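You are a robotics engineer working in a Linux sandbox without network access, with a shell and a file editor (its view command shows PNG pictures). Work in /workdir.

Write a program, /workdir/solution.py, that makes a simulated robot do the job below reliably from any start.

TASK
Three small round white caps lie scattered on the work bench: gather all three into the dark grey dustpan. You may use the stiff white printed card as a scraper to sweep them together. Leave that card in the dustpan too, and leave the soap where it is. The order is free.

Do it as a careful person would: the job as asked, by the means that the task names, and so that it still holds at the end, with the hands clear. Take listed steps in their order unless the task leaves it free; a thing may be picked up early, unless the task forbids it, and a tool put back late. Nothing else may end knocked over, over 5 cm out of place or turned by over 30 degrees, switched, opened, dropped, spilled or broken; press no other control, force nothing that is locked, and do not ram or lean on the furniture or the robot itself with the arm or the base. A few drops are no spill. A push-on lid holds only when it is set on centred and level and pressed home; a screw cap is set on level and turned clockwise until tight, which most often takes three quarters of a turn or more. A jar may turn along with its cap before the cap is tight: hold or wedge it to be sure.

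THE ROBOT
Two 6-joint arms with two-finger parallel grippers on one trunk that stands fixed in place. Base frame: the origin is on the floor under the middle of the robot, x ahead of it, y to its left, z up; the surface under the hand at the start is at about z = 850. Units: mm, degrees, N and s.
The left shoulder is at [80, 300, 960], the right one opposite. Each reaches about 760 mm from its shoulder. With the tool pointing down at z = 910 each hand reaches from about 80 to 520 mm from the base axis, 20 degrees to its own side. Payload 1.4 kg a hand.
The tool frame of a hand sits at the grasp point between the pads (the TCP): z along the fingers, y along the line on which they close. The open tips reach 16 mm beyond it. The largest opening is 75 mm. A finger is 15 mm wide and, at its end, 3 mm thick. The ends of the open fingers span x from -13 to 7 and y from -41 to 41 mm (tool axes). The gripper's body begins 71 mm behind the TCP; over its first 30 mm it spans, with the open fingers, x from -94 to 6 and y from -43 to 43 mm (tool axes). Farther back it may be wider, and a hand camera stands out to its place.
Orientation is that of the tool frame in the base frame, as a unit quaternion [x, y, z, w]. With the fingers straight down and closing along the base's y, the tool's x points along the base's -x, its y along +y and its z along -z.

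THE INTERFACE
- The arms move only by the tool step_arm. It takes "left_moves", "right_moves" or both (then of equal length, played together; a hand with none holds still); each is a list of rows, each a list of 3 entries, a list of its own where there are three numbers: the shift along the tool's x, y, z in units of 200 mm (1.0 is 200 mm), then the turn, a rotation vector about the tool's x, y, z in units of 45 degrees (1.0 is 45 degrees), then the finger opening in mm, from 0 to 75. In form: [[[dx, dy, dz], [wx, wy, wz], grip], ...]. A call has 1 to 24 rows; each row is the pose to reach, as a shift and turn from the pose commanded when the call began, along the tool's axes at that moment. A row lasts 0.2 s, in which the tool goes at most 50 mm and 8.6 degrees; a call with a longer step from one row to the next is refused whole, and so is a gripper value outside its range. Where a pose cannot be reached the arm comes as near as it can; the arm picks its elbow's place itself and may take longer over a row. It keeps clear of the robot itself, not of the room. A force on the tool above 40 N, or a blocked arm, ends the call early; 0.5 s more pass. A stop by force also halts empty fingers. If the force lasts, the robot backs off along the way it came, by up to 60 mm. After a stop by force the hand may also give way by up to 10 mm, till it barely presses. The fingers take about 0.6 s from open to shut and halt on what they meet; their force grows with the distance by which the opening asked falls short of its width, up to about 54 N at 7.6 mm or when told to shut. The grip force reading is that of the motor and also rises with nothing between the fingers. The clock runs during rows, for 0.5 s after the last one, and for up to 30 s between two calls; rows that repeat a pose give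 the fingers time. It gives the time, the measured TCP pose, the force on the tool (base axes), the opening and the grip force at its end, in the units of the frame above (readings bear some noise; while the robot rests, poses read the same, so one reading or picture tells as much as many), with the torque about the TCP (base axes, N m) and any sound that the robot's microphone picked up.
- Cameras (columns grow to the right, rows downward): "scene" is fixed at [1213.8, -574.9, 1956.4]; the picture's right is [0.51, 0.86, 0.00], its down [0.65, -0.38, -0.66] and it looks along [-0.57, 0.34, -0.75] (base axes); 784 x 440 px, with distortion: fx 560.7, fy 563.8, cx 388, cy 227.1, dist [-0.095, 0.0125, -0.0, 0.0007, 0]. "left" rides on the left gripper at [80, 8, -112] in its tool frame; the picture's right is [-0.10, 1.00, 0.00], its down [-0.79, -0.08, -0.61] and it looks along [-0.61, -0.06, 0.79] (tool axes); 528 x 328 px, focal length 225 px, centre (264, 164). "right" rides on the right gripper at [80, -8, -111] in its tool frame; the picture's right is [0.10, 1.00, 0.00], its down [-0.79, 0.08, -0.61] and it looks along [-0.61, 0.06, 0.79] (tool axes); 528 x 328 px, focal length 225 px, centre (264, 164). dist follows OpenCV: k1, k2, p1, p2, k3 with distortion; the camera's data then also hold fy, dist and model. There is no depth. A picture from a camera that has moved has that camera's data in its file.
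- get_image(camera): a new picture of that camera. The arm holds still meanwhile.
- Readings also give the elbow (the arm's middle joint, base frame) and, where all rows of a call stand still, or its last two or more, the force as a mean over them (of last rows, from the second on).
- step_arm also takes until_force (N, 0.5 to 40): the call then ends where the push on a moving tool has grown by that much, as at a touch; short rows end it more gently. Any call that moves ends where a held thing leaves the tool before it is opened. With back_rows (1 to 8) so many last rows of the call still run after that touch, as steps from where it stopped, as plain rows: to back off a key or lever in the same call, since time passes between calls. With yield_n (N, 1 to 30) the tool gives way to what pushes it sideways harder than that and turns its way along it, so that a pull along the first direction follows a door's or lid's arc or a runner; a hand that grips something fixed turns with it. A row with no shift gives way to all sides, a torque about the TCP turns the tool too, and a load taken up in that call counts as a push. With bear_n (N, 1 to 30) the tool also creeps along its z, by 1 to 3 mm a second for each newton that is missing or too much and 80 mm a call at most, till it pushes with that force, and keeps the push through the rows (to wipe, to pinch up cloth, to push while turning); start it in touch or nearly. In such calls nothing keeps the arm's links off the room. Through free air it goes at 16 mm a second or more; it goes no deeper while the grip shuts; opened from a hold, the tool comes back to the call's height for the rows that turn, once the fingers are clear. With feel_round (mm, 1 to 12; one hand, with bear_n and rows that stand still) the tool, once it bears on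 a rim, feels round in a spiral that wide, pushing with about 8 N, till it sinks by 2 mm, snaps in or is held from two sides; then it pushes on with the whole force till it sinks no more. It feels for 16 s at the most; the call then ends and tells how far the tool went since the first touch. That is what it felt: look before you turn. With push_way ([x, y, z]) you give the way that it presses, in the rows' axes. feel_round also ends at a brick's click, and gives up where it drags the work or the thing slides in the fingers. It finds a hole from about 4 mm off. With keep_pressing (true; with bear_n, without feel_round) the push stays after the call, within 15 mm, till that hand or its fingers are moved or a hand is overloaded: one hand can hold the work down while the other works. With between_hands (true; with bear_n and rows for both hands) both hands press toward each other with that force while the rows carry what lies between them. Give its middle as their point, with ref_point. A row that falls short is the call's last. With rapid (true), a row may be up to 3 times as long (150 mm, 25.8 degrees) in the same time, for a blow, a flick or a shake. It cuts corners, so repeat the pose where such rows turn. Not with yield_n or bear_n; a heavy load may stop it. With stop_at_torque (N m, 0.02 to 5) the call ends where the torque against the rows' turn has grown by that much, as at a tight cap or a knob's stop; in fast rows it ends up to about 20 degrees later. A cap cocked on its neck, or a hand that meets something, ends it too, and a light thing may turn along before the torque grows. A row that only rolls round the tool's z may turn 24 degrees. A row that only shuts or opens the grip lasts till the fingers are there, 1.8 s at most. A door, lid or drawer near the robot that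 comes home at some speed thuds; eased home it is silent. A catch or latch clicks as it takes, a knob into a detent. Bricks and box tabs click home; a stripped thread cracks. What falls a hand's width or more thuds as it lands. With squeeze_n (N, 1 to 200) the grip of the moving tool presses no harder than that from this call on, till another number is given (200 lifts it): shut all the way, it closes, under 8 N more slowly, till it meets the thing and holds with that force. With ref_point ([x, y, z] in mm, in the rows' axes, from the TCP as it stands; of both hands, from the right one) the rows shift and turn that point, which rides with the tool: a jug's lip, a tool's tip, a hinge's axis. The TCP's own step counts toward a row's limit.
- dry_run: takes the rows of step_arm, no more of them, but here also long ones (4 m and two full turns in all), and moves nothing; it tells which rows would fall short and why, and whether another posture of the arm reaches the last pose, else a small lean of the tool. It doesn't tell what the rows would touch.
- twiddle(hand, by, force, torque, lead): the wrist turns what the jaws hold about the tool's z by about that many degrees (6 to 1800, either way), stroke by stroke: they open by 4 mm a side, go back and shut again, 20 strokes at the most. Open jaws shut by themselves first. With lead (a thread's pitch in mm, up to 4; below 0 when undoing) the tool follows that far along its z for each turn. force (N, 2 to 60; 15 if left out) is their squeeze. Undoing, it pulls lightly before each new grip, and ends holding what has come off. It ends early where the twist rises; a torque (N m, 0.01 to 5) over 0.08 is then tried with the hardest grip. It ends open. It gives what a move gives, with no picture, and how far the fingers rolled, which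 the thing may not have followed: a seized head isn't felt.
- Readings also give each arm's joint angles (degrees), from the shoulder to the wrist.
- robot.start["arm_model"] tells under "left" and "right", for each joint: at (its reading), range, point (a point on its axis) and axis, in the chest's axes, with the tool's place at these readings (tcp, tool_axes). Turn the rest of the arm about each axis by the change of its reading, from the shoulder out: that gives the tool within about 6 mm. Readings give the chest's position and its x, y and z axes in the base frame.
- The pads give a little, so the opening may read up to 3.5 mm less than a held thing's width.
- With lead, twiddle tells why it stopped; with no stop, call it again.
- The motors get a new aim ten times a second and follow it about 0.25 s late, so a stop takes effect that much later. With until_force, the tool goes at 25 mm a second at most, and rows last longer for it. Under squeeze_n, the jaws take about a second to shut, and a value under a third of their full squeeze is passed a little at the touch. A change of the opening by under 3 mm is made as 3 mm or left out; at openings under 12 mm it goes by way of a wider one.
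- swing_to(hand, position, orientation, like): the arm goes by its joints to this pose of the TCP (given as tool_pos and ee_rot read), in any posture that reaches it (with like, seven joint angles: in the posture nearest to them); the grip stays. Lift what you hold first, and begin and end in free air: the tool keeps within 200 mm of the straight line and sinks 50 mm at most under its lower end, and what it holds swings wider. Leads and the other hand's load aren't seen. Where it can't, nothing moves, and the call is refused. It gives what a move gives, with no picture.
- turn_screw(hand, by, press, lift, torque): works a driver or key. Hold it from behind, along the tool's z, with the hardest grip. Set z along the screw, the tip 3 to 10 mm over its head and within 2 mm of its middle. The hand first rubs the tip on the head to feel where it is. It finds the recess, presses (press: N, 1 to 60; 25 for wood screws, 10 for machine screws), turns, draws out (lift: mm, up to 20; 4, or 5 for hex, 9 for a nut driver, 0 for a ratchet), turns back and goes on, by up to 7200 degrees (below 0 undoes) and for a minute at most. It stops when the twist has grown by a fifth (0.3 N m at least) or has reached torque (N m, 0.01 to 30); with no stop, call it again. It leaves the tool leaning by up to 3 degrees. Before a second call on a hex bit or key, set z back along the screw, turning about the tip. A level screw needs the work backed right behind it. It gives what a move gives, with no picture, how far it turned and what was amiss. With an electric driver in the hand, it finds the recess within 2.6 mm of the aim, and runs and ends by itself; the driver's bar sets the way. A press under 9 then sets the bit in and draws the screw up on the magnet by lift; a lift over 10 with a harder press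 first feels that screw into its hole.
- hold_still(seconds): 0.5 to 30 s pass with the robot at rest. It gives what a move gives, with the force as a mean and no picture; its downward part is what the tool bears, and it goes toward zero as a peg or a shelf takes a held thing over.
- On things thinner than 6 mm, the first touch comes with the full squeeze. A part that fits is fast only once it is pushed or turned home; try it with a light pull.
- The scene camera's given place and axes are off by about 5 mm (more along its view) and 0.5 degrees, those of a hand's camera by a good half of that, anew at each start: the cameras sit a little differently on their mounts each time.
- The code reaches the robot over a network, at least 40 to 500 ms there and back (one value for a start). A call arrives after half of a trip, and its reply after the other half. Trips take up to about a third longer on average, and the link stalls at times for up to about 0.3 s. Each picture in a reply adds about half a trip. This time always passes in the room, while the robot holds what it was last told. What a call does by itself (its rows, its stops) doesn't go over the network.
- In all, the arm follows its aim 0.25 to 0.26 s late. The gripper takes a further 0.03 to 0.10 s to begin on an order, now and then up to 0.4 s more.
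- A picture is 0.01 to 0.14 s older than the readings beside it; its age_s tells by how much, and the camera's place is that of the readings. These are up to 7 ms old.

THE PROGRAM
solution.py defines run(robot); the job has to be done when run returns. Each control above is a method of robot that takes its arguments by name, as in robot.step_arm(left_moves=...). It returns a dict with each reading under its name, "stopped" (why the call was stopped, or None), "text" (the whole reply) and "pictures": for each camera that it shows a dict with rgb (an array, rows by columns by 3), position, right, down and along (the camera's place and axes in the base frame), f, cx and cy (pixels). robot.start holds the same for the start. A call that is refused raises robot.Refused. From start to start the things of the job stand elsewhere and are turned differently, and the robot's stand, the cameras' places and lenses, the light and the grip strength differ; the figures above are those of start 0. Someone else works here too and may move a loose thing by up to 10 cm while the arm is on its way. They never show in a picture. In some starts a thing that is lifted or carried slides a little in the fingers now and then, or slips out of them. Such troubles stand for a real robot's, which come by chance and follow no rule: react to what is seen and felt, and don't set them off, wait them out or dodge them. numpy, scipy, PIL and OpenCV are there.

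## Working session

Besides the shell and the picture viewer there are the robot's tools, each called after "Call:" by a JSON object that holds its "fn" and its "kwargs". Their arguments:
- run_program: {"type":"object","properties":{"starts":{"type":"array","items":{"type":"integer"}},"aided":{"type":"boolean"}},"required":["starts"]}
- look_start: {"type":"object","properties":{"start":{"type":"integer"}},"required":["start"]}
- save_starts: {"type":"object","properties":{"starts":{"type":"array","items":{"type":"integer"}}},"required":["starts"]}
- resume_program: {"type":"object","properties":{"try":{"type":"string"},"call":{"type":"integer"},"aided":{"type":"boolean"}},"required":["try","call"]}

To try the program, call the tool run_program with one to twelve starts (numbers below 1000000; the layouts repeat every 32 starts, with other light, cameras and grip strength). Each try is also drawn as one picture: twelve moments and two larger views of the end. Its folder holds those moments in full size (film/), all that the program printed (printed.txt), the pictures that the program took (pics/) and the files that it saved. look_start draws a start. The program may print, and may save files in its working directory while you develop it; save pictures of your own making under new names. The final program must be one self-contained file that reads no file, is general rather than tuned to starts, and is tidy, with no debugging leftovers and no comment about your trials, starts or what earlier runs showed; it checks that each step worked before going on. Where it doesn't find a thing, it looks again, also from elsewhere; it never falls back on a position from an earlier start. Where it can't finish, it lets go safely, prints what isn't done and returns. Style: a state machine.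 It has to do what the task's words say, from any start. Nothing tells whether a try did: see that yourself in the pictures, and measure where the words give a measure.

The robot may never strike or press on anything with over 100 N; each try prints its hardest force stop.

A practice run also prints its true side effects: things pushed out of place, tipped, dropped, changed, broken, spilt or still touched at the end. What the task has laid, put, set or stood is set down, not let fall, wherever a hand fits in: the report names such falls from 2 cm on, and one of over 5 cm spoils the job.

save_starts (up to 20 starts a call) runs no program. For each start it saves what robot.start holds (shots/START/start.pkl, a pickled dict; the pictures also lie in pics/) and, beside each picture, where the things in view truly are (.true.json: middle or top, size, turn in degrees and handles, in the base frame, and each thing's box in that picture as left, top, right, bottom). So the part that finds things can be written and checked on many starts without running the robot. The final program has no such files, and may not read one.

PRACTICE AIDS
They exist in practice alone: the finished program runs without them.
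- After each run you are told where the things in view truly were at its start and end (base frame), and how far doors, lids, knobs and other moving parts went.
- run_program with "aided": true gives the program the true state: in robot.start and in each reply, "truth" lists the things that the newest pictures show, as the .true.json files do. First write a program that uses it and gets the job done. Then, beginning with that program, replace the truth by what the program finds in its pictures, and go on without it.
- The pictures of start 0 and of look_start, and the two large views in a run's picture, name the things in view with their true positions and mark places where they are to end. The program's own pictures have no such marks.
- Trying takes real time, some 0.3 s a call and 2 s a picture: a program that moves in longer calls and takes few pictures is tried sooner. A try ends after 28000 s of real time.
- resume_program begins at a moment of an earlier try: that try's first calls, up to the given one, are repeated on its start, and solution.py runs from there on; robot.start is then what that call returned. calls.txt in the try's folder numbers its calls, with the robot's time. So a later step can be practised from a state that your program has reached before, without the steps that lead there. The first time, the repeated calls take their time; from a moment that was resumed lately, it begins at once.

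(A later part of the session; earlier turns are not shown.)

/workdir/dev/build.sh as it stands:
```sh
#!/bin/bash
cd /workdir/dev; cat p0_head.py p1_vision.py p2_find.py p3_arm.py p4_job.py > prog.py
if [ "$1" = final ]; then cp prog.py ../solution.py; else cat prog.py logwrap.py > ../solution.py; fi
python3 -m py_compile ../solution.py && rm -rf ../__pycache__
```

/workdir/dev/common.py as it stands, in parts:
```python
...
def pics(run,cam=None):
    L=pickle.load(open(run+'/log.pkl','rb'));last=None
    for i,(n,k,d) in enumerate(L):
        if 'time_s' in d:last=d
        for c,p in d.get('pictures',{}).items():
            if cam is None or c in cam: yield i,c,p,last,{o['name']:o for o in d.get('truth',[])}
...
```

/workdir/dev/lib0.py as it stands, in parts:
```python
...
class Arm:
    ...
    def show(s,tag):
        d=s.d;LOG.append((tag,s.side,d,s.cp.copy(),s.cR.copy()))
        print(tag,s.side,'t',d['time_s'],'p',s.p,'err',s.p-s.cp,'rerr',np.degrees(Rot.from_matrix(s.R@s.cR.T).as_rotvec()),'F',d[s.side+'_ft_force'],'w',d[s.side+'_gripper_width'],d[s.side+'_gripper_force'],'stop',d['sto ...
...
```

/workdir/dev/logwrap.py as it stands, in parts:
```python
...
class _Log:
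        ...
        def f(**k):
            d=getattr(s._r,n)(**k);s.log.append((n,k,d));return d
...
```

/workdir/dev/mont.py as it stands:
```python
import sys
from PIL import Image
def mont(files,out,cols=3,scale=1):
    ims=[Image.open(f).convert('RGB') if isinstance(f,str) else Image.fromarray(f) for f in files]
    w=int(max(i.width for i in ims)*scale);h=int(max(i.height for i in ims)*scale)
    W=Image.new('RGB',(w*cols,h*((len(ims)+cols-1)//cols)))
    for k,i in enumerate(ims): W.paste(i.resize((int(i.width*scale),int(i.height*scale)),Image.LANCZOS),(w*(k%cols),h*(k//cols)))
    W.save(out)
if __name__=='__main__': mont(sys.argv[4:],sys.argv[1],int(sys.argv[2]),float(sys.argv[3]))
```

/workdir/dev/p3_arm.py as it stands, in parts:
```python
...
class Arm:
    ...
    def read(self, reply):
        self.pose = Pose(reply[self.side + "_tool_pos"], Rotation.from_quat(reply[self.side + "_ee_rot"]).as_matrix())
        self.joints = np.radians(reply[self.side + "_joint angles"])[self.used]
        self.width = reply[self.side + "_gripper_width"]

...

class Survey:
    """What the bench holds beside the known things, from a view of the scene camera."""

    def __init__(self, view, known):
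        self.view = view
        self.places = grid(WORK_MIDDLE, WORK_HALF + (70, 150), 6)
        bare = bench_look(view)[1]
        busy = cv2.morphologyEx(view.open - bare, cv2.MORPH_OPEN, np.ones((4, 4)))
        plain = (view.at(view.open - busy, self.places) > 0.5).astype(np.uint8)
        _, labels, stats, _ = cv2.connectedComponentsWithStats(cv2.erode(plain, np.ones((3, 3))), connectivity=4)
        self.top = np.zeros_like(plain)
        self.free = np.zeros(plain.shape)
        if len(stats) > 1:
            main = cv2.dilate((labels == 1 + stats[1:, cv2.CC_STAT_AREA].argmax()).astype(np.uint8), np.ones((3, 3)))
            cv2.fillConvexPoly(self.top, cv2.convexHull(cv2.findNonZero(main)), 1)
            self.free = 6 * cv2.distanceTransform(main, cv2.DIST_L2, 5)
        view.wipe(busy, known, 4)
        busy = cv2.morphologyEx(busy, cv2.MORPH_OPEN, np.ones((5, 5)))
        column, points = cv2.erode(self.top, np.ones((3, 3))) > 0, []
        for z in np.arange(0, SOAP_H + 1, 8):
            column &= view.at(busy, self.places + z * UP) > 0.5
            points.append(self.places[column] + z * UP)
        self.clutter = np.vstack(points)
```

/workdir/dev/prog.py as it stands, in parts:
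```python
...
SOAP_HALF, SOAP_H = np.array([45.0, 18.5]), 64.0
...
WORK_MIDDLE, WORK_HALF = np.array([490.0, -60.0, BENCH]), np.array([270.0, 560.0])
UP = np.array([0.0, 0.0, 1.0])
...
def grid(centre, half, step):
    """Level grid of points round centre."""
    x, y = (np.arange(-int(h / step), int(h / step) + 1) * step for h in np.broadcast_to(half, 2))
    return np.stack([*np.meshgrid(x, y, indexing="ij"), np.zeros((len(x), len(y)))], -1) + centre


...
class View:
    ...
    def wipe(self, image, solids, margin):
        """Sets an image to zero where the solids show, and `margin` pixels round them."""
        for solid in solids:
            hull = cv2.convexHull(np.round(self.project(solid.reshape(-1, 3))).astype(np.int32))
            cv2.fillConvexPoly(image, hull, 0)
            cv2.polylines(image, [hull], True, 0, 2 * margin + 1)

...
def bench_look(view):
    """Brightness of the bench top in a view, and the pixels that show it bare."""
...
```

```bash
cd /workdir/dev; cat p4_job.py logwrap.py fake.py common.py
```

```text
# ---------------------------------------------------------------- the job

def in_pan(pan, point, margin=0.0):
    x, y, _ = pan.to_local(point)
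    return PAN_BACK < x < PAN_LIP - margin and abs(y) < PAN_SIDE


class Job:
    """A state machine: each state is a method that returns the next one."""

    def __init__(self, robot):
        self.robot = robot
        self.left, self.right = Arm(robot, "left"), Arm(robot, "right")
        self.arm = self.right
        self.pan = self.card = self.survey = None
        self.caps, self.caps_in_pan, self.no_cap_at = [], [], []
        self.delivered = 0
        self.setbacks = 0

    def run(self):
        state = self.prepare
        while state is not None:
            print('STATE', state.__name__)
            try:
                state = state()
            except (Interrupted, self.robot.Refused) as reason:
                print(f"{state.__name__}: {reason}")
                self.setbacks += 1
                state = self.recover if self.setbacks < 8 else None

    def scene(self):
        view = View(self.robot.get_image(camera="scene")["pictures"]["scene"])
        view.wipe(view.open, self.left.solids() + self.right.solids(), 1)
        return view

    def obstacles(self, but=None):
        caps = [CAP_SOLID + foot for foot in self.caps + self.caps_in_pan if foot is not but]
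        solids = [self.pan.to_world(s) for s in PAN_SOLIDS] + caps
        if self.card is not None and self.card.p[2] > BENCH + 30 and self.card is not but:
            solids += [self.card.to_world(s) for s in (CARD_SOLID, SOAP_SOLID)]
        return Obstacles(surface(solids, 7), self.survey.clutter)

    def prepare(self):
        for arm in (self.right, self.left):
            arm.park()
            arm.calibrate()
            print('mount', arm.mount_error)
        return self.look_round

    def look_round(self):
        for arm in (self.right, self.left):
            arm.park()
        view = self.scene()
        score, self.pan = find_pan(view, WORK_MIDDLE, WORK_HALF)
        print(f'pan {score:.2f}', self.pan.p, self.pan.yaw)
        if score < 0.4:
            raise Interrupted("the dustpan is not in view")
        score, self.card = best_of(find_card(view, WORK_MIDDLE + z * UP, WORK_HALF) for z in (SOAP_H, 2))
        print(f'card {score:.2f}', self.card.p, self.card.yaw)
        found = find_caps(view, WORK_MIDDLE, WORK_HALF)
        print('caps', [(round(float(s), 2), f[:2].round().tolist()) for s, f in found if s > .35])
        self.caps_in_pan = [foot for score, foot in found if score > 0.55 and in_pan(self.pan, foot)]
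        missing = CAPS - max(self.delivered, len(self.caps_in_pan))
        self.caps = [foot for score, foot in found if score > 0.4 and not in_pan(self.pan, foot)
                     and all(apart(foot, place) > 15 for place in self.no_cap_at)][:missing]
        known = [self.pan.to_world(box((PAN_BACK, PAN_FRONT), (-PAN_SIDE, PAN_SIDE), (0, PAN_WALL))),
                 self.pan.to_world(PAN_SOLIDS[2]), self.card.to_world(CARD_SOLID)] + [CAP_SOLID + f for f in self.caps]
        on_soap = not in_pan(self.pan, self.card.p) and score > 0.6 and not hasattr(self, 'laid')
        if on_soap:
            known.append(self.card.to_world(SOAP_SOLID))
        self.survey = Survey(view, known)
        if on_soap:
            return self.take_card
        return self.take_cap if self.caps else None

    def take_card(self):
        arm = self.arm = self.right
        how = plan_card_grasp(arm, self.obstacles(but=self.card), self.card)
        print('how', how)
        if how is None:
            raise Interrupted("the card is out of reach")
        self.roll = how[-1]
        card = self.card.shifted(arm.offset)

        def sight(half):
            score, seen = find_card_close(arm.look(), Pose(card.p, yawed(card.yaw)), half)
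            print(f'sight {score:.2f}', seen.p, np.degrees(rotation_vector(seen.R @ self.card.R.T)), 'err', card_grasp(seen, *how).p - arm.pose.p)
            if score < 0.65:
                raise Interrupted("the card is not where it was")
            return seen

        arm.go_over(card_stations(card_grasp(card, *how))[0], 75)
        card = sight(48)
        arm.move(card_stations(card_grasp(card, *how))[1], grip=CARD_OPEN)
        card = sight(16)
        arm.reach(card_grasp(card, *how).shifted(-20 * card_grasp(card, *how).R[:, 2] * (1, 1, 0)))
        for _ in range(4):
            arm.reach(card_grasp(card, *how), step=6)
            card = sight(8)
            error = arm.pose.to_local(card_grasp(card, *how).p)
            if abs(error[2]) < 2.5 and abs(error[1]) < 6:
                break
        arm.offset = card.p - self.card.p
        self.held = Pose(arm.pose.to_local(card.p), arm.pose.R.T @ card.R)
        level = Pose(card_grasp(card, *how).p - 7 * UP, tool_axes(card.yaw + 90 * how[0] + how[1], 90, self.roll))
        self.held = (level.inverse() @ Pose(card.p, yawed(card.yaw))).shifted(error)
        self.held.p[1] = 0
        arm.set_grip(30, 22, 14, 6, 0, 0, squeeze_n=200)
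        arm.move(arm.aim.shifted(40 * UP), step=10)
        return self.lay_card

    def lay_card(self):
        arm = self.arm
        obstacles = self.obstacles()
        rest = plan_card_rest(arm, obstacles, self.pan, self.held, self.roll)
        print('rest', self.pan.to_local(rest.p), rest.R[:, 2], 'held', self.held.p)
        hand = Hand(0, self.held.to_world(surface([CARD_SOLID])))
        route = plan_route(arm, obstacles, hand, arm.aim.shifted(-arm.offset), rest, (55, 75, 95))
        arm.move(*[pose.shifted(arm.offset) for pose in route])
        view = self.scene()
        expected = (arm.pose @ self.held).shifted(-arm.offset)
        score, seen = view.fit(CARD_EDGES, expected, (15, 15, 1, 2, 2, 6), (10, 6, 3, 1.5), least=0.5)
        print(f'held {score:.2f}', seen.p - expected.p, np.degrees(rotation_vector(seen.R @ expected.R.T)))
        if score > 0.6:
            arm.offset = arm.offset - (seen.p - expected.p) * (1, 1, 0)
        rest = rest.shifted(arm.offset)
        arm.move(rest.shifted(22 * UP), step=15)
        arm.reach(rest.shifted(-2 * UP), step=6)
        print('down', arm.pose.p - rest.p)
        arm.set_grip(12, 20, 28, 36, 44, 52, CARD_RELEASE)
        back = -rest.R[:, 2] * (1, 1, 0)
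        arm.move(arm.aim.shifted(28 * back + 4 * UP), step=6)
        self.laid = True
        return self.look_round

    def pan_spots(self):
        """(cost, foot) of places for a cap in the pan: well inside it, off the card and away from other caps."""
        spots = []
        for local in grid([-5, 0, PAN_FLOOR], (51, 85), 17).reshape(-1, 3):
            foot = self.pan.to_world(local)
            wall = min(local[0] - PAN_BACK, PAN_LIP - 8 - local[0], PAN_SIDE - abs(local[1])) - CAP_R
            cap = min([apart(foot, other) for other in self.caps_in_pan], default=np.inf) - 2 * CAP_R
            card = (np.abs(self.card.to_local(foot)[:2]) - CARD_HALF).max() - CAP_R
            if cap > 10:
                spots.append((crowding(wall) + crowding(cap) + 0.4 * crowding(max(card + 8, 0)), foot))
        return sorted(spots, key=lambda spot: spot[0])[:25]

    def relay_spots(self, foot):
        """(cost, foot) of free places on the bench that both arms reach."""
        places, free = self.survey.places[::3, ::3].reshape(-1, 3), self.survey.free[::3, ::3].ravel()
        stretch = np.maximum(apart(places, self.right.pivots[0]), apart(places, self.left.pivots[0]))
        cost = 0.15 * np.maximum(stretch - 470, 0) + 0.6 * np.maximum(75 - free, 0) + 0.02 * apart(places, foot)
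        return [(cost[i], places[i]) for i in np.argsort(cost)[:12] if free[i] > 30]

    def take_cap(self):
        foot = self.cap = min(self.caps, key=lambda foot: apart(foot, self.right.pivots[0]))
        obstacles = self.obstacles(but=foot)
        direct = plan_cap(self.right, obstacles, foot, self.pan_spots())
        relayed = plan_cap(self.left, obstacles, foot, self.relay_spots(foot))
        near = apart(foot, self.right.pivots[0]) < 560
        arm = self.arm = self.right if direct[0] < np.inf and (near or direct[0] < relayed[0] + 5) else self.left
        cost, heading, self.tilt = direct if arm is self.right else relayed
        print('plan', arm.side, direct, relayed)
        if cost == np.inf:
            raise Interrupted("a cap is out of reach")
        seen = foot + arm.offset

        def sight(half, depth):
            score, found = find_cap_close(arm.look(), seen, half, depth)
            print(f'sight {score:.2f}', found, 'err', arm.pose.to_local(cap_grasp(found, heading, self.tilt).p))
            if score < 0.45:
                raise Interrupted("no cap where one seemed to be")
            return found

        arm.go_over(cap_grasp(seen, heading, self.tilt).backed(CAP_HOVER), CAP_OPEN)
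        seen = sight(50, 21)
        arm.move(cap_grasp(seen, heading, self.tilt).backed(36), step=15)
        seen = sight(15, 7)
        for _ in range(4):
            arm.reach(cap_grasp(seen, heading, self.tilt), step=8)
            seen = sight(8, 0)
            error = cap_grasp(seen, heading, self.tilt).p - arm.pose.p
            ahead, aside, up = error @ yawed(heading)
            if abs(ahead) < 3.5 and abs(aside) < 8 and abs(up) < 3.5:
                break
        arm.offset = seen - foot
        self.cap_in_tool = arm.pose.to_local(seen) * (1, 0, 1)
        arm.set_grip(0, 0, squeeze_n=25)
        print('width', arm.width)
        if not 25 < arm.width < 38:
            raise Interrupted("the cap is not between the fingers")
        return self.set_cap

    def set_cap(self):
        arm = self.arm
        obstacles = self.obstacles(but=self.cap)
        spots = self.pan_spots() if arm is self.right else self.relay_spots(self.cap)
        foot, heading = plan_cap_pose(arm, obstacles, spots, self.tilt, CAP_RELEASE)[1]
        R = tool_axes(heading, self.tilt)
        rest = Pose(foot - R @ self.cap_in_tool, R)
        hand = Hand(2 * CAP_R, self.cap_in_tool + surface([CAP_SOLID]) @ R)
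        gates = self.pan.to_world([(PAN_FRONT + 20, y, 0) for y in (-70, 0, 70)]) if arm is self.right else ()
        route = plan_route(arm, obstacles, hand, arm.pose.shifted(-arm.offset), rest, (26, 48, 70, 90), gates)
        print('spot', foot, self.pan.to_local(foot), heading, 'lift', route[2].p[2] - rest.p[2])
        arm.move(route[0].shifted(arm.offset), step=12)
        arm.move(*[pose.shifted(arm.offset) for pose in route[1:]], step=25)
        rest = rest.shifted(arm.offset)
        arm.move(rest.shifted(14 * UP), step=12)
        arm.reach(rest.shifted(-4 * UP), step=6)
        print('down', arm.pose.p - rest.p, 'width', arm.width)
        arm.set_grip(38, 44, CAP_RELEASE)
        arm.move(rest.backed(20).shifted(12 * UP), rest.backed(70).shifted(12 * UP), step=15)
        score, seen = find_cap_close(arm.look(), foot + arm.offset, 20, 7)
        print(f'set {score:.2f}', seen - foot - arm.offset)
        if arm is self.right and score > 0.45:
            self.delivered += 1
        return self.look_round

    def recover(self):
        self.arm.set_grip(60)
        return self.look_round


def run(robot):
    Job(robot).run()


import pickle as _pk
np.set_printoptions(precision=1,suppress=True,linewidth=170)
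class _Log:
    def __init__(s,r):
        s._r=r;s.start=r.start;s.Refused=r.Refused;s.log=[('start',{},r.start)]
    def __getattr__(s,n):
        def f(**k):
            d=getattr(s._r,n)(**k);s.log.append((n,k,d));return d
        return f
_run=run
def run(robot):
    r=_Log(robot)
    try: _run(r)
    finally: _pk.dump(r.log,open('log.pkl','wb'))
# offline check of the planners on saved starts
from prog import *
from common import *
import prog
class Fake:
    Refused=KeyError
    def __init__(s,start,scene):s.start=start;s.scene=scene
    def get_image(s,camera):return {'pictures':{'scene':s.scene}}
if __name__=='__main__':
  for run in sys.argv[1:]:
    L=pickle.load(open(f'../runs/{run}/log.pkl','rb'))
    sc=[p for i,c,p,d,T in pics(f'../runs/{run}',['scene'])][1]
    j=Job(Fake(L[0][2],sc))
    for a in(j.left,j.right):a.aim=a.pose=a.home;a.joints=a.solve(a.home)
    t=time.time();j.look_round();print('t',time.time()-t)
    t=time.time();how=plan_card_grasp(j.right,j.obstacles(but=j.card),j.card);print(how,time.time()-t)
    t=time.time();r=plan_card_rest(j.right,j.obstacles(),j.pan,Pose([-6,0,42],[[1,0,0],[0,0,1],[0,-1,0]]),90);print(j.pan.to_local(r.p),r.R[:,2]*100,time.time()-t)
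    for f in j.caps:
        t=time.time();print(f,plan_cap(j.right,j.obstacles(but=f),f,j.pan_spots()),plan_cap(j.left,j.obstacles(but=f),f,j.relay_spots(f)),j.relay_spots(f)[0],time.time()-t)
    v=j.survey.view;im=v.picture['rgb'].copy();im[v.open==0]//=2
    c=j.survey.clutter;draw(im,v,c[c[:,2]==850][::2]);draw(im,v,c[c[:,2]==914][::2],(255,255,0));draw(im,v,j.survey.places[j.survey.free>60][::2],(0,255,0))
    mont([im],f'../m_{run[-1]}.png',1)
import pickle,json,glob,time,os,sys
from mont import mont
import numpy as np,cv2
np.set_printoptions(precision=1,suppress=True,linewidth=170)
def pics(run,cam=None):
    L=pickle.load(open(run+'/log.pkl','rb'));last=None
    for i,(n,k,d) in enumerate(L):
        if 'time_s' in d:last=d
        for c,p in d.get('pictures',{}).items():
            if cam is None or c in cam: yield i,c,p,last,{o['name']:o for o in d.get('truth',[])}
def draw(im,v,P,col=(255,0,0),k=1):
    for u in v.project(P).reshape(-1,2): cv2.circle(im,(int((u[0]+.5)*k*16-8),int((u[1]+.5)*k*16-8)),12,col,-1,cv2.LINE_AA,4)
    return im
```

View /workdir/m0.png

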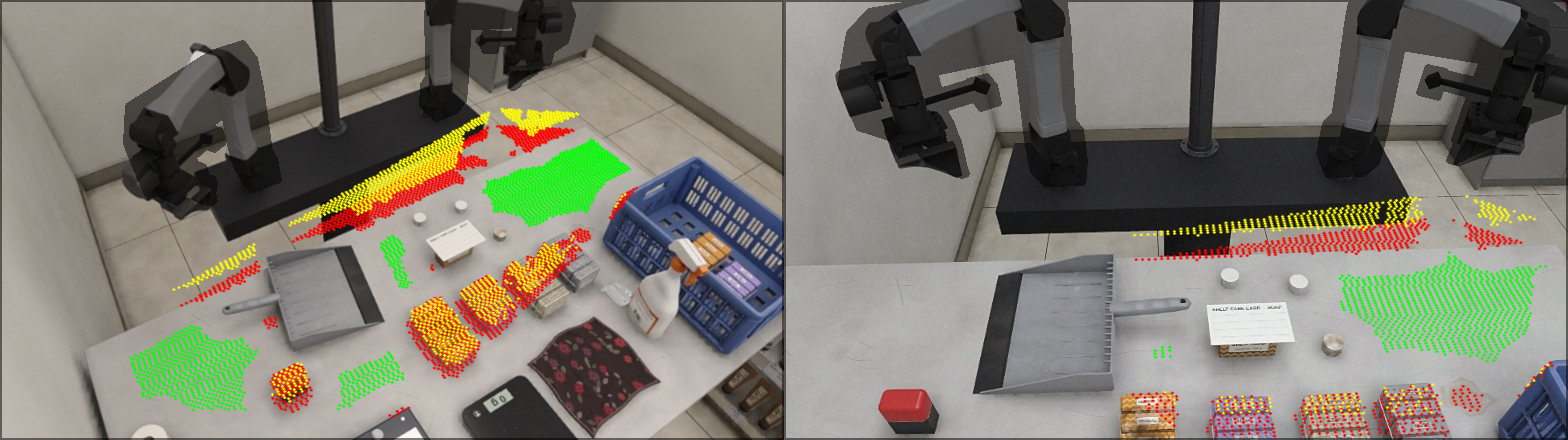

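```bash
cd /workdir; ls; ls shots | head -60; ls shots/0 shots/0/pics; cat shots/0/pics/*scene*.true.json | head -120; cat dev/mont.py dev/t1.py
```

```text
dev
m0.png
m1.png
m_0.png
m_5.png
pics
runs
shots
solution.py
start0
0
1
10
11
12
13
14
15
16
17
18
2
20
21
22
23
24
25
26
27
28
29
3
30
31
32
33
34
35
36
37
38
4
40
41
42
43
44
45
46
47
48
49
5
50
52
6
7
8
9
shots/0:
pics
start.pkl

shots/0/pics:
000_left.json
000_left.png
000_left.true.json
000_right.json
000_right.png
000_right.true.json
000_scene.json
000_scene.png
000_scene.true.json
{"time_s": 0.0, "things": [{"name": "lime shampoo cap", "centre": [410.0, 20.0, 860.0], "size": [33.0, 33.0, 20.0], "yaw": 90.0, "tilt": 0, "foot_top_z": [850.0, 870.0], "box": [413, 213, 426, 227]}, {"name": "dustpan", "centre": [474.0, -362.0, 882.0], "size": [343.0, 245.0, 64.0], "yaw": 80.0, "tilt": 0, "foot_top_z": [850.0, 914.0], "handles": [[452.0, -479.0, 899.0]], "box": [221, 245, 385, 352]}, {"name": "gummy bottle cap", "centre": [560.0, 170.0, 860.0], "size": [33.0, 33.0, 20.0], "yaw": 90.0, "tilt": 0, "foot_top_z": [850.0, 870.0], "box": [493, 227, 507, 242]}, {"name": "musk shampoo cap", "centre": [430.0, 140.0, 860.0], "size": [33.0, 33.0, 20.0], "yaw": 90.0, "tilt": 0, "foot_top_z": [850.0, 870.0], "box": [454, 201, 467, 214]}, {"name": "shelf care card", "centre": [550.0, 30.0, 914.0], "size": [127.0, 76.0, 0.0], "yaw": 90.0, "tilt": 0, "foot_top_z": [914.0, 914.0], "box": [426, 220, 486, 262]}, {"name": "shea soap box", "centre": [550.0, 30.0, 882.0], "size": [90.0, 37.0, 64.0], "yaw": 90.0, "tilt": 0, "foot_top_z": [850.0, 914.0], "box": [435, 247, 473, 269]}, {"name": "self-inking stamp", "centre": [670.0, -470.0, 894.0], "size": [64.0, 36.0, 64.0], "yaw": -90.0, "tilt": 0, "foot_top_z": [862.0, 926.0], "box": [271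, 364, 306, 396]}, {"name": "stamp's sprung foot", "centre": [670.0, -470.0, 869.0], "moves": "slides", "axis": [0.0, 0.0, 1.0], "now": -0.0, "shut_open": [0.0, 12.0], "box": [278, 383, 308, 405]}, {"name": "dusty rose soap pack", "centre": [730.0, 245.0, 879.0], "size": [72.0, 132.0, 59.0], "yaw": 90.0, "tilt": 0, "foot_top_z": [850.0, 909.0], "box": [538, 232, 601, 294]}, {"name": "sticky herbal soap pack", "centre": [730.0, -130.0, 878.0], "size": [76.0, 145.0, 56.0], "yaw": 90.0, "tilt": 0, "foot_top_z": [850.0, 906.0], "box": [411, 297, 477, 372]}, {"name": "dusty lemon soap pack", "centre": [740.0, 130.0, 878.0], "size": [81.0, 138.0, 56.0], "yaw": 90.0, "tilt": 0, "foot_top_z": [850.0, 906.0], "box": [503, 253, 570, 319]}, {"name": "dusty aqua soap pack", "centre": [720.0, 0.0, 878.0], "size": [81.0, 102.0, 56.0], "yaw": 90.0, "tilt": 0, "foot_top_z": [850.0, 906.0], "box": [460, 276, 517, 334]}]}import sys
from PIL import Image
def mont(files,out,cols=3,scale=1):
    ims=[Image.open(f).convert('RGB') if isinstance(f,str) else Image.fromarray(f) for f in files]
    w=int(max(i.width for i in ims)*scale);h=int(max(i.height for i in ims)*scale)
    W=Image.new('RGB',(w*cols,h*((len(ims)+cols-1)//cols)))
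    for k,i in enumerate(ims): W.paste(i.resize((int(i.width*scale),int(i.height*scale)),Image.LANCZOS),(w*(k%cols),h*(k//cols)))
    W.save(out)
if __name__=='__main__': mont(sys.argv[4:],sys.argv[1],int(sys.argv[2]),float(sys.argv[3]))
exec(open('p0_head.py').read()+open('p1_vision.py').read()+open('p2_find.py').read())
from common import *
for run in('006_start0','006_start5'):
  for n,(i,c,p,d,T) in enumerate(pics('../runs/'+run,['right'])):
    if not 1<=n<=5:continue
    v=View(p);tool=Pose(d['right_tool_pos'],Rotation.from_quat(d['right_ee_rot']).as_matrix())
    v.wipe(v.open,[tool.to_world(s) for s in finger_solids(d['right_gripper_width'])+PALM],5)
    t=time.time();sc,c=find_card_close(v,Pose(np.array(T['shelf care card']['centre'])+[15,-10,0],yawed(90)),36)
    print(run,n,f'{sc:.2f}',c.p,np.degrees(rotation_vector(c.R@yawed(-90))),f'{time.time()-t:.1f}')
bad=0
for s in sorted(int(x) for x in os.listdir('../shots')):
    if not os.path.exists(f'../shots/{s}/start.pkl'):continue
    pic=pickle.load(open(f'../shots/{s}/start.pkl','rb'))['pictures']['scene']
    O={o['name']:o for o in json.load(open(f'../shots/{s}/pics/000_scene.true.json'))['things']}
    v=View(pic);out=[]
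    sc,c=find_card(v,WORK_MIDDLE+64*UP,WORK_HALF);e1=apart(c.p,O['shelf care card']['centre']);s1=sc
    sc,c=find_pan(v,WORK_MIDDLE,WORK_HALF);o=O['dustpan'];e2=apart(c.p,o['centre']+40*yawed(o['yaw'])[:,0])
    print(f'{s}: {s1:.2f} {e1:.0f} {sc:.2f} {e2:.0f}',end=' | ')
```

```bash
cd /workdir/dev; python3 - <<'E'
s=open('p3_arm.py').read()
i=s.index('class Survey:')
s=s[:i]+'''class Survey:
    """What the bench holds beside the known things, from a view of the scene camera.

    The bench is taken to begin at x = `front`. `free` tells how far each of `places` is from anything."""

    def __init__(self, view, known, front):
        self.view = view
        self.places = grid(WORK_MIDDLE, WORK_HALF + (70, 150), 6)
        column = self.places[..., 0] > front
        busy = cv2.morphologyEx(view.open - bench_look(view)[1], cv2.MORPH_OPEN, np.ones((4, 4)))
        plain = (view.at(view.open - busy, self.places) > 0.5).astype(np.uint8)
        self.free = 6 * cv2.distanceTransform(plain, cv2.DIST_L2, 5) * column
        view.wipe(busy, known, 4)
        busy = cv2.morphologyEx(busy, cv2.MORPH_OPEN, np.ones((5, 5)))
        points = []
        for z in np.arange(0, SOAP_H + 1, 8):
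            column &= view.at(busy, self.places + z * UP) > 0.5
            points.append(self.places[column] + z * UP)
        self.clutter = np.vstack(points)
'''
open('p3_arm.py','w').write(s)
s=open('p4_job.py').read()
s=s.replace("self.survey = Survey(view, known)","self.front = min([self.front, self.pan.p[0], self.card.p[0]] + [f[0] - 5 for f in self.caps])\n        self.survey = Survey(view, known, self.front)")
s=s.replace("        self.delivered = 0\n","        self.delivered = 0\n        self.front = np.inf\n")
s=s.replace("0.6 * np.maximum(75 - free, 0)","0.6 * np.maximum(52 - free, 0)")
open('p4_job.py','w').write(s)
E
./build.sh; python3 fake.py 006_start0 006_start5; cd ..; python3 dev/mont.py m0.png 2 1 m_0.png m_5.png
```

```text
pan 0.98 [ 489.1 -341.1  849.9] 80.75248282092008
card 0.94 [548.1  14.  914. ] 90.51256388957043
caps [(0.79, [408.0, 5.0]), (0.79, [425.0, 122.0]), (0.51, [555.0, 155.0]), (0.39, [645.0, -465.0])]
t 3.5937085151672363
(3, 0, 6, -90) 0.028778553009033203
[ 11.  -34.6  65.3] [ 63.4 -10.3 -76.6] 0.05538034439086914
[407.5   5.  850. ] (np.float64(1.3034499345917259), np.float64(41.264040357067174), 20) (np.float64(8.824422301066686), np.float64(-40.33820293348637), 20) (np.float64(8.824422301066686), array([406., -84., 850.])) 0.29057812690734863
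[425.  122.5 850. ] (np.float64(2.2), np.float64(49.169380967938785), 27) (np.float64(11.191614506649705), np.float64(-25.94641210815817), 20) (np.float64(11.191614506649705), array([406., -84., 850.])) 0.23186278343200684
[555. 155. 850.] (inf, None, None) (np.float64(14.164363229331887), np.float64(-16.337513110222897), 27) (np.float64(12.677001834889381), array([406., -84., 850.])) 0.10117363929748535
pan 0.82 [ 451.1 -272.5  849.8] -89.93956079958285
card 0.98 [502.5  27.8 914.1] 89.62424480905676
caps [(0.88, [362.0, 18.0]), (0.83, [382.0, 138.0]), (0.62, [512.0, 168.0])]
t 3.6366982460021973
(3, 0, 6, -90) 0.022244691848754883
[-1.  27.5 58.6] [ 73.1   0.1 -68.2] 0.03392839431762695
[362.5  17.5 850. ] (np.float64(0.015825318490435877), np.float64(46.36744600985283), 20) (np.float64(14.219645474821112), np.float64(-43.04260124609038), 20) (np.float64(11.519645474821113), array([370.,  78., 850.])) 0.1263136863708496
[382.5 137.5 850. ] (np.float64(0.015825318490435877), np.float64(53.5897406844738), 20) (np.float64(14.247007230549174), np.float64(-26.749463794461125), 20) (np.float64(11.516360376376594), array([370.,  78., 850.])) 0.11552691459655762
[512.5 167.5 850. ] (inf, None, None) (np.float64(18.62830310964257), np.float64(-16.329208802736513), 27) (np.float64(13.665884851431855), array([370.,  78., 850.])) 0.10433745384216309
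```

Call:
{"fn": "run_program", "kwargs": {"starts": [0], "aided": true}}

```text
start 0: the program ran to its end; ended at 188 s after 106 calls; force stops 0; side effects: none; picture: runs/007_start0/film.png
truly, at the start (base frame, mm): lime shampoo cap middle [410.0, 20.0, 860.0], turned 90.0 degrees; dustpan middle [474.0, -362.0, 882.0], turned 80.0 degrees; gummy bottle cap middle [560.0, 170.0, 860.0], turned 90.0 degrees; musk shampoo cap middle [430.0, 140.0, 860.0], turned 90.0 degrees; shelf care card middle [550.0, 30.0, 914.0], turned 90.0 degrees; shea soap box middle [550.0, 30.0, 882.0], turned 90.0 degrees; self-inking stamp middle [670.0, -470.0, 894.0], turned -90.0 degrees; stamp's sprung foot middle [670.0, -470.0, 869.0], slid to -0.0 (shut 0.0, open 12.0); dusty rose soap pack middle [730.0, 245.0, 879.0], turned 90.0 degrees; sticky herbal soap pack middle [730.0, -130.0, 878.0], turned 90.0 degrees; dusty lemon soap pack middle [740.0, 130.0, 878.0], turned 90.0 degrees; dusty aqua soap pack middle [720.0, 0.0, 878.0], turned 90.0 degrees
truly, at the end (base frame, mm): lime shampoo cap middle [457.0, -289.0, 864.0], turned 43.0 degrees; dustpan middle [476.0, -352.0, 882.0], turned 78.0 degrees; gummy bottle cap middle [401.0, -291.0, 864.0], turned 1.0 degrees; musk shampoo cap middle [457.0, -334.0, 864.0], turned -38.0 degrees; shelf care card middle [542.0, -320.0, 854.0], turned 75.0 degrees
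truly, parts that move: stamp's sprung foot slides from 0 (shut) to 12 (open) mm: -0 at the start, -0 to -0 on the way, -0 at the end; scan key slides from 0 (shut) to 2 (open) mm: -0 at the start, -0 to -0 on the way, -0 at the end; kitchen scale tare button slides from 0 (shut) to 2 (open) mm: -0 at the start, -0 to -0 on the way, -0 at the end
n 0.96 [ 490.2 -335.4  849.9] 79.57755187289888
card 0.87 [ 539.9 -339.   852. ] 76.87605548501428
caps [(0.78, [452.0, -310.0]), (0.78, [425.0, 122.0]), (0.51, [555.0, 155.0]), (0.38, [645.0, -465.0]), (0.36, [552.0, -392.0])]
STATE take_cap
plan right (np.float64(29.51250200949586), np.float64(49.169380967938785), 40) (np.float64(2.360783768158363), np.float64(-25.94641210815817), 20)
sight 0.94 [429.5 155.  862.2] err [-3.   3.6 97.6]
sight 0.83 [427.7 153.2 861.4] err [ 0.9  0.4 38.2]
sight 0.68 [427.9 149.3 861.5] err [ 2.5 -2.2  0.1]
width 31.7
STATE set_cap
spot [ 449.7 -367.6  853.9] [-39.  34.   4.] -79.84935043239103 lift 70.0
down [ 0.   1.3 -3.5] width 31.7
set 0.66 [ -1.2   9.3 -15.1]
STATE look_round
pan 0.96 [ 490.  -335.3  849.9] 79.49605956598236
card 0.87 [ 540. -339.  852.] 76.89934226206563
caps [(0.82, [452.0, -355.0]), (0.77, [452.0, -310.0]), (0.52, [555.0, 155.0]), (0.37, [552.0, -392.0]), (0.36, [320.0, -175.0]), (0.36, [645.0, -465.0])]
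STATE take_cap
plan left (inf, None, None) (np.float64(5.414356415871824), np.float64(3.662486889777103), 20)
sight 0.79 [556.2 181.2 840. ] err [  4.8  28.7 109.3]
sight 0.85 [559.8 177.4 840.4] err [ 0.1 -2.3 43.7]
sight 0.87 [562.3 175.3 843. ] err [-4.9 -1.9  0.8]
sight 0.87 [562.9 175.  843.6] err [-4.8 -1.8  0.5]
sight 0.87 [563.1 174.9 844.1] err [-4.2 -1.7 -0. ]
sight 0.87 [563.  174.6 844.5] err [ 4.3  1.2 -3.6]
width 31.9
STATE set_cap
spot [406.   6. 850.] [320.2 144.9   0.1] -40.36453657309736 lift 26.0
down [ 2.3 -1.9 -0.3] width 31.9
set 0.73 [-3.4  6.2 -4.1]
STATE look_round
pan 0.96 [ 490.2 -335.3  849.9] 79.54600077896279
card 0.87 [ 540. -339.  852.] 76.90247184830802
caps [(0.81, [452.0, -355.0]), (0.76, [452.0, -310.0]), (0.51, [410.0, -2.0]), (0.37, [552.0, -392.0]), (0.37, [645.0, -465.0])]
STATE take_cap
plan right (np.float64(25.25267238662325), np.float64(40.35503147530418), 20) (np.float64(7.96769027204775), np.float64(-40.845756586904834), 20)
sight 0.67 [411.4  31.8 851.3] err [ -2.4   5.2 104.2]
sight 0.77 [409.9  29.2 850.2] err [ 8.2 -0.2 41.8]
sight 0.84 [408.7  25.7 852.7] err [ 2.5 -3.3 -1.5]
width 31.8
STATE set_cap
spot [ 405.7 -324.8  853.9] [-5. 85.  4.] -4.114962321114914 lift 70.0
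down [-0.2 -0.1 -2.2] width 31.7
set 0.72 [ 6.8 10.8 -3.6]
STATE look_round
pan 0.99 [ 492.1 -331.1  849.9] 79.14174282288087
card 0.88 [ 541.2 -335.8  852. ] 75.83377790363868
caps [(0.78, [452.0, -350.0]), (0.77, [452.0, -305.0]), (0.72, [398.0, -310.0]), (0.37, [645.0, -465.0])]
```

View /workdir/runs/007_start0/film.png

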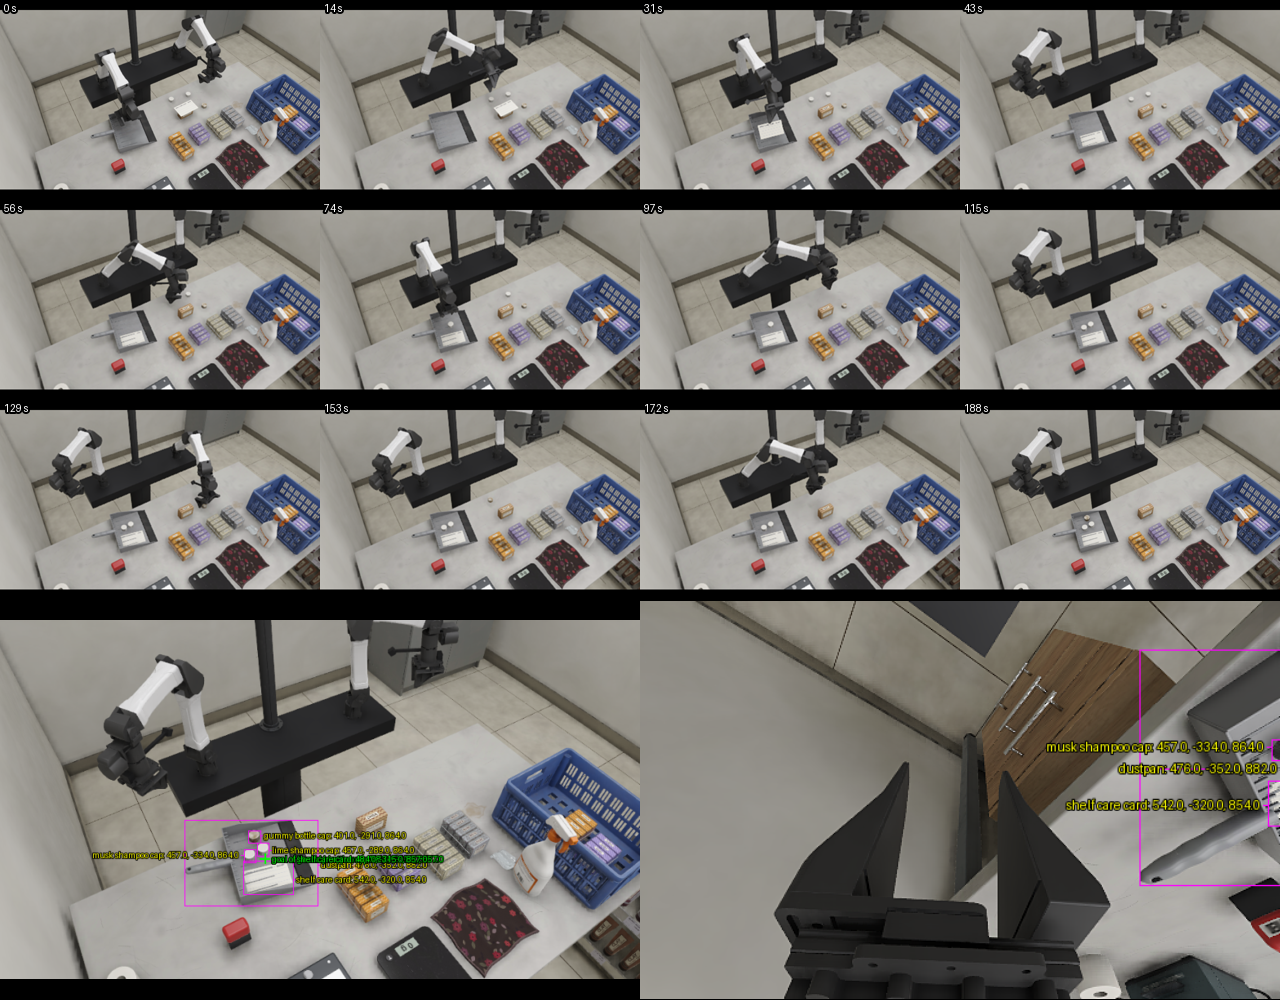

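```bash
cd /workdir/runs/007_start0; head -60 printed.txt; ls pics | wc -l; cat calls.txt | cut -c1-150
```

```text
STATE prepare
mount [-0.6  2.4  0.7]
mount [-0.3 -1.6  1.9]
STATE look_round
pan 0.98 [ 489.1 -341.2  849.9] 80.76452371019485
card 0.94 [548.1  14.  914. ] 90.52723985788488
caps [(0.79, [408.0, 5.0]), (0.79, [425.0, 122.0]), (0.51, [555.0, 155.0]), (0.35, [645.0, -465.0])]
STATE take_card
how (3, 0, 6, -90)
sight 0.89 [544.7  44.1 919.5] [0.4 0.2 2.1] err [ 70.   26.9 -56.5]
sight 0.89 [541.7  40.2 924.6] [-0.6 -0.5  1.7] err [40.8 -2.3 -3.4]
sight 0.84 [544.4  35.2 925.7] [-0.7 -0.9  1.3] err [ 2.3 -6.9 -1.7]
STATE lay_card
rest [  6.  -25.8  60.1] [ 0.7 -0.1 -0.7] held [ 1.   0.  44.3]
held 0.98 [-2.8  1.2  0.7] [ 0.6 -1.7 -4.3]
down [0.4 0.1 0.1]
STATE look_round
pan 0.94 [ 485.9 -340.5  849.9] 80.36683532409839
card 0.89 [ 538.2 -342.9  852. ] 77.4269060646349
caps [(0.79, [408.0, 5.0]), (0.78, [425.0, 122.0]), (0.5, [555.0, 155.0]), (0.4, [552.0, -395.0]), (0.37, [645.0, -465.0]), (0.37, [325.0, 450.0])]
STATE take_cap
plan right (np.float64(0.0), np.float64(41.264040357067174), 20) (np.float64(8.824422301066686), np.float64(-40.33820293348637), 20)
sight 0.82 [411.8  36.7 854.3] err [-12.    3.7 103.8]
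sight 0.87 [410.6  33.2 853.6] err [ 4.3 -1.6 38.9]
sight 0.75 [413.   30.6 852.3] err [ 3.2 -4.7  3.2]
sight 0.79 [412.2  29.  852.9] err [ 2.3 -2.7 -1.5]
width 31.4
STATE set_cap
spot [ 454.4 -323.   853.9] [12. 34.  4.] -3.353387515163814 lift 26.0
down [-0.9 -0.7 -2.4] width 31.4
set 0.86 [2.2 9.7 0.5]
STATE look_round
pan 0.96 [ 490.2 -335.4  849.9] 79.57755187289888
card 0.87 [ 539.9 -339.   852. ] 76.87605548501428
caps [(0.78, [452.0, -310.0]), (0.78, [425.0, 122.0]), (0.51, [555.0, 155.0]), (0.38, [645.0, -465.0]), (0.36, [552.0, -392.0])]
STATE take_cap
plan right (np.float64(29.51250200949586), np.float64(49.169380967938785), 40) (np.float64(2.360783768158363), np.float64(-25.94641210815817), 20)
sight 0.94 [429.5 155.  862.2] err [-3.   3.6 97.6]
sight 0.83 [427.7 153.2 861.4] err [ 0.9  0.4 38.2]
sight 0.68 [427.9 149.3 861.5] err [ 2.5 -2.2  0.1]
width 31.7
STATE set_cap
spot [ 449.7 -367.6  853.9] [-39.  34.   4.] -79.84935043239103 lift 70.0
down [ 0.   1.3 -3.5] width 31.7
set 0.66 [ -1.2   9.3 -15.1]
STATE look_round
pan 0.96 [ 490.  -335.3  849.9] 79.49605956598236
card 0.87 [ 540. -339.  852.] 76.89934226206563
caps [(0.82, [452.0, -355.0]), (0.77, [452.0, -310.0]), (0.52, [555.0, 155.0]), (0.37, [552.0, -392.0]), (0.36, [320.0, -175.0]), (0.36, [645.0, -465.0])]
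STATE take_cap
plan left (inf, None, None) (np.float64(5.414356415871824), np.float64(3.662486889777103), 20)
sight 0.79 [556.2 181.2 840. ] err [  4.8  28.7 109.3]
sight 0.85 [559.8 177.4 840.4] err [ 0.1 -2.3 43.7]
sight 0.87 [562.3 175.3 843. ] err [-4.9 -1.9  0.8]
sight 0.87 [562.9 175.  843.6] err [-4.8 -1.8  0.5]
sight 0.87 [563.1 174.9 844.1] err [-4.2 -1.7 -0. ]
sight 0.87 [563.  174.6 844.5] err [ 4.3  1.2 -3.6]
width 31.9
STATE set_cap
spot [406.   6. 850.] [320.2 144.9   0.1] -40.36453657309736 lift 26.0
70
1 1.9 s step_arm
2 3.6 s swing_to
3 3.9 s get_image
4 6.0 s step_arm
5 7.7 s swing_to
6 8.0 s get_image
7 8.5 s get_image
8 14.3 s swing_to
9 15.5 s step_arm
10 15.8 s get_image
11 17.9 s step_arm
12 18.2 s get_image
13 20.2 s step_arm
14 22.0 s step_arm
15 22.2 s get_image
16 25.5 s step_arm
17 27.3 s step_arm
18 31.0 s step_arm
19 31.3 s get_image
20 33.3 s step_arm
21 35.3 s step_arm
22 37.7 s step_arm
23 39.5 s step_arm
24 41.3 s step_arm
25 43.1 s swing_to
26 43.4 s get_image
27 49.4 s swing_to
28 50.6 s step_arm
29 50.9 s get_image
30 53.3 s step_arm
31 53.6 s get_image
32 55.9 s step_arm
33 56.2 s get_image
34 57.6 s step_arm
35 57.9 s get_image
36 61.3 s step_arm
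37 63.1 s step_arm
38 66.9 s step_arm
39 68.1 s step_arm
40 69.9 s step_arm
41 71.3 s step_arm
42 73.7 s step_arm
43 74.0 s get_image
44 75.9 s step_arm
45 77.6 s swing_to
46 77.9 s get_image
47 84.3 s swing_to
48 85.7 s step_arm
49 86.0 s get_image
50 88.2 s step_arm
51 88.5 s get_image
52 90.8 s step_arm
53 91.0 s get_image
54 94.5 s step_arm
55 97.1 s step_arm
56 102.5 s step_arm
57 104.5 s step_arm
58 106.3 s step_arm
59 108.2 s step_arm
60 110.5 s step_arm
61 110.8 s get_image
62 112.8 s step_arm
63 114.6 s swing_to
64 114.9 s get_image
65 120.3 s swing_to
66 121.8 s step_arm
67 122.1 s get_image
68 124.5 s step_arm
69 124.8 s get_image
70 127.2 s step_arm
71 127.5 s get_image
72 128.9 s step_arm
73 129.2 s get_image
74 130.6 s step_arm
75 130.9 s get_image
76 132.3 s step_arm
77 132.6 s get_image
78 136.0 s step_arm
79 137.6 s step_arm
80 141.0 s step_arm
81 142.2 s step_arm
82 144.2 s step_arm
83 146.1 s step_arm
84 148.5 s step_arm
85 148.8 s get_image
86 150.7 s step_arm
87 152.8 s swing_to
88 153.1 s get_image
89 159.0 s swing_to
90 160.2 s step_arm
91 160.5 s get_image
92 162.9 s step_arm
93 163.2 s get_image
94 165.7 s step_arm
95 166.0 s get_image
96 169.6 s step_arm
97 172.1 s step_arm
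98 175.9 s step_arm
99 177.9 s step_arm
100 179.7 s step_arm
101 181.5 s step_arm
102 183.9 s step_arm
103 184.2 s get_image
104 186.1 s step_arm
105 187.8 s swing_to
106 188.1 s get_image
```

```bash
cd /workdir; cat > dev/show.py <<'E'
# python3 show.py run cam(s) first last [cols scale] -> ../m0.png
from common import *
run=sys.argv[1];cams=sys.argv[2].split(',');a,b=int(sys.argv[3]),int(sys.argv[4])
cols=int(sys.argv[5]) if len(sys.argv)>5 else 4;scale=float(sys.argv[6]) if len(sys.argv)>6 else .75
ims=[]
for i,c,p,d,T in pics('/workdir/runs/'+run,cams):
    if a<=i<=b:
        im=np.ascontiguousarray(p['rgb'][...,:3]).copy();cv2.putText(im,str(i),(5,22),0,.8,(255,255,0),2);ims.append(im)
mont(ims,'/workdir/m0.png',cols,scale)
E
cd dev; python3 show.py 007_start0 left,right 9 106; ls ../runs/007_start0/pics | head -20
```

```text
000_left.json
000_left.png
000_right.json
000_right.png
000_scene.json
000_scene.png
003_right.json
003_right.png
007_left.json
007_left.png
008_scene.json
008_scene.png
012_right.json
012_right.png
014_right.json
014_right.png
018_right.json
018_right.png
024_scene.json
024_scene.png
```

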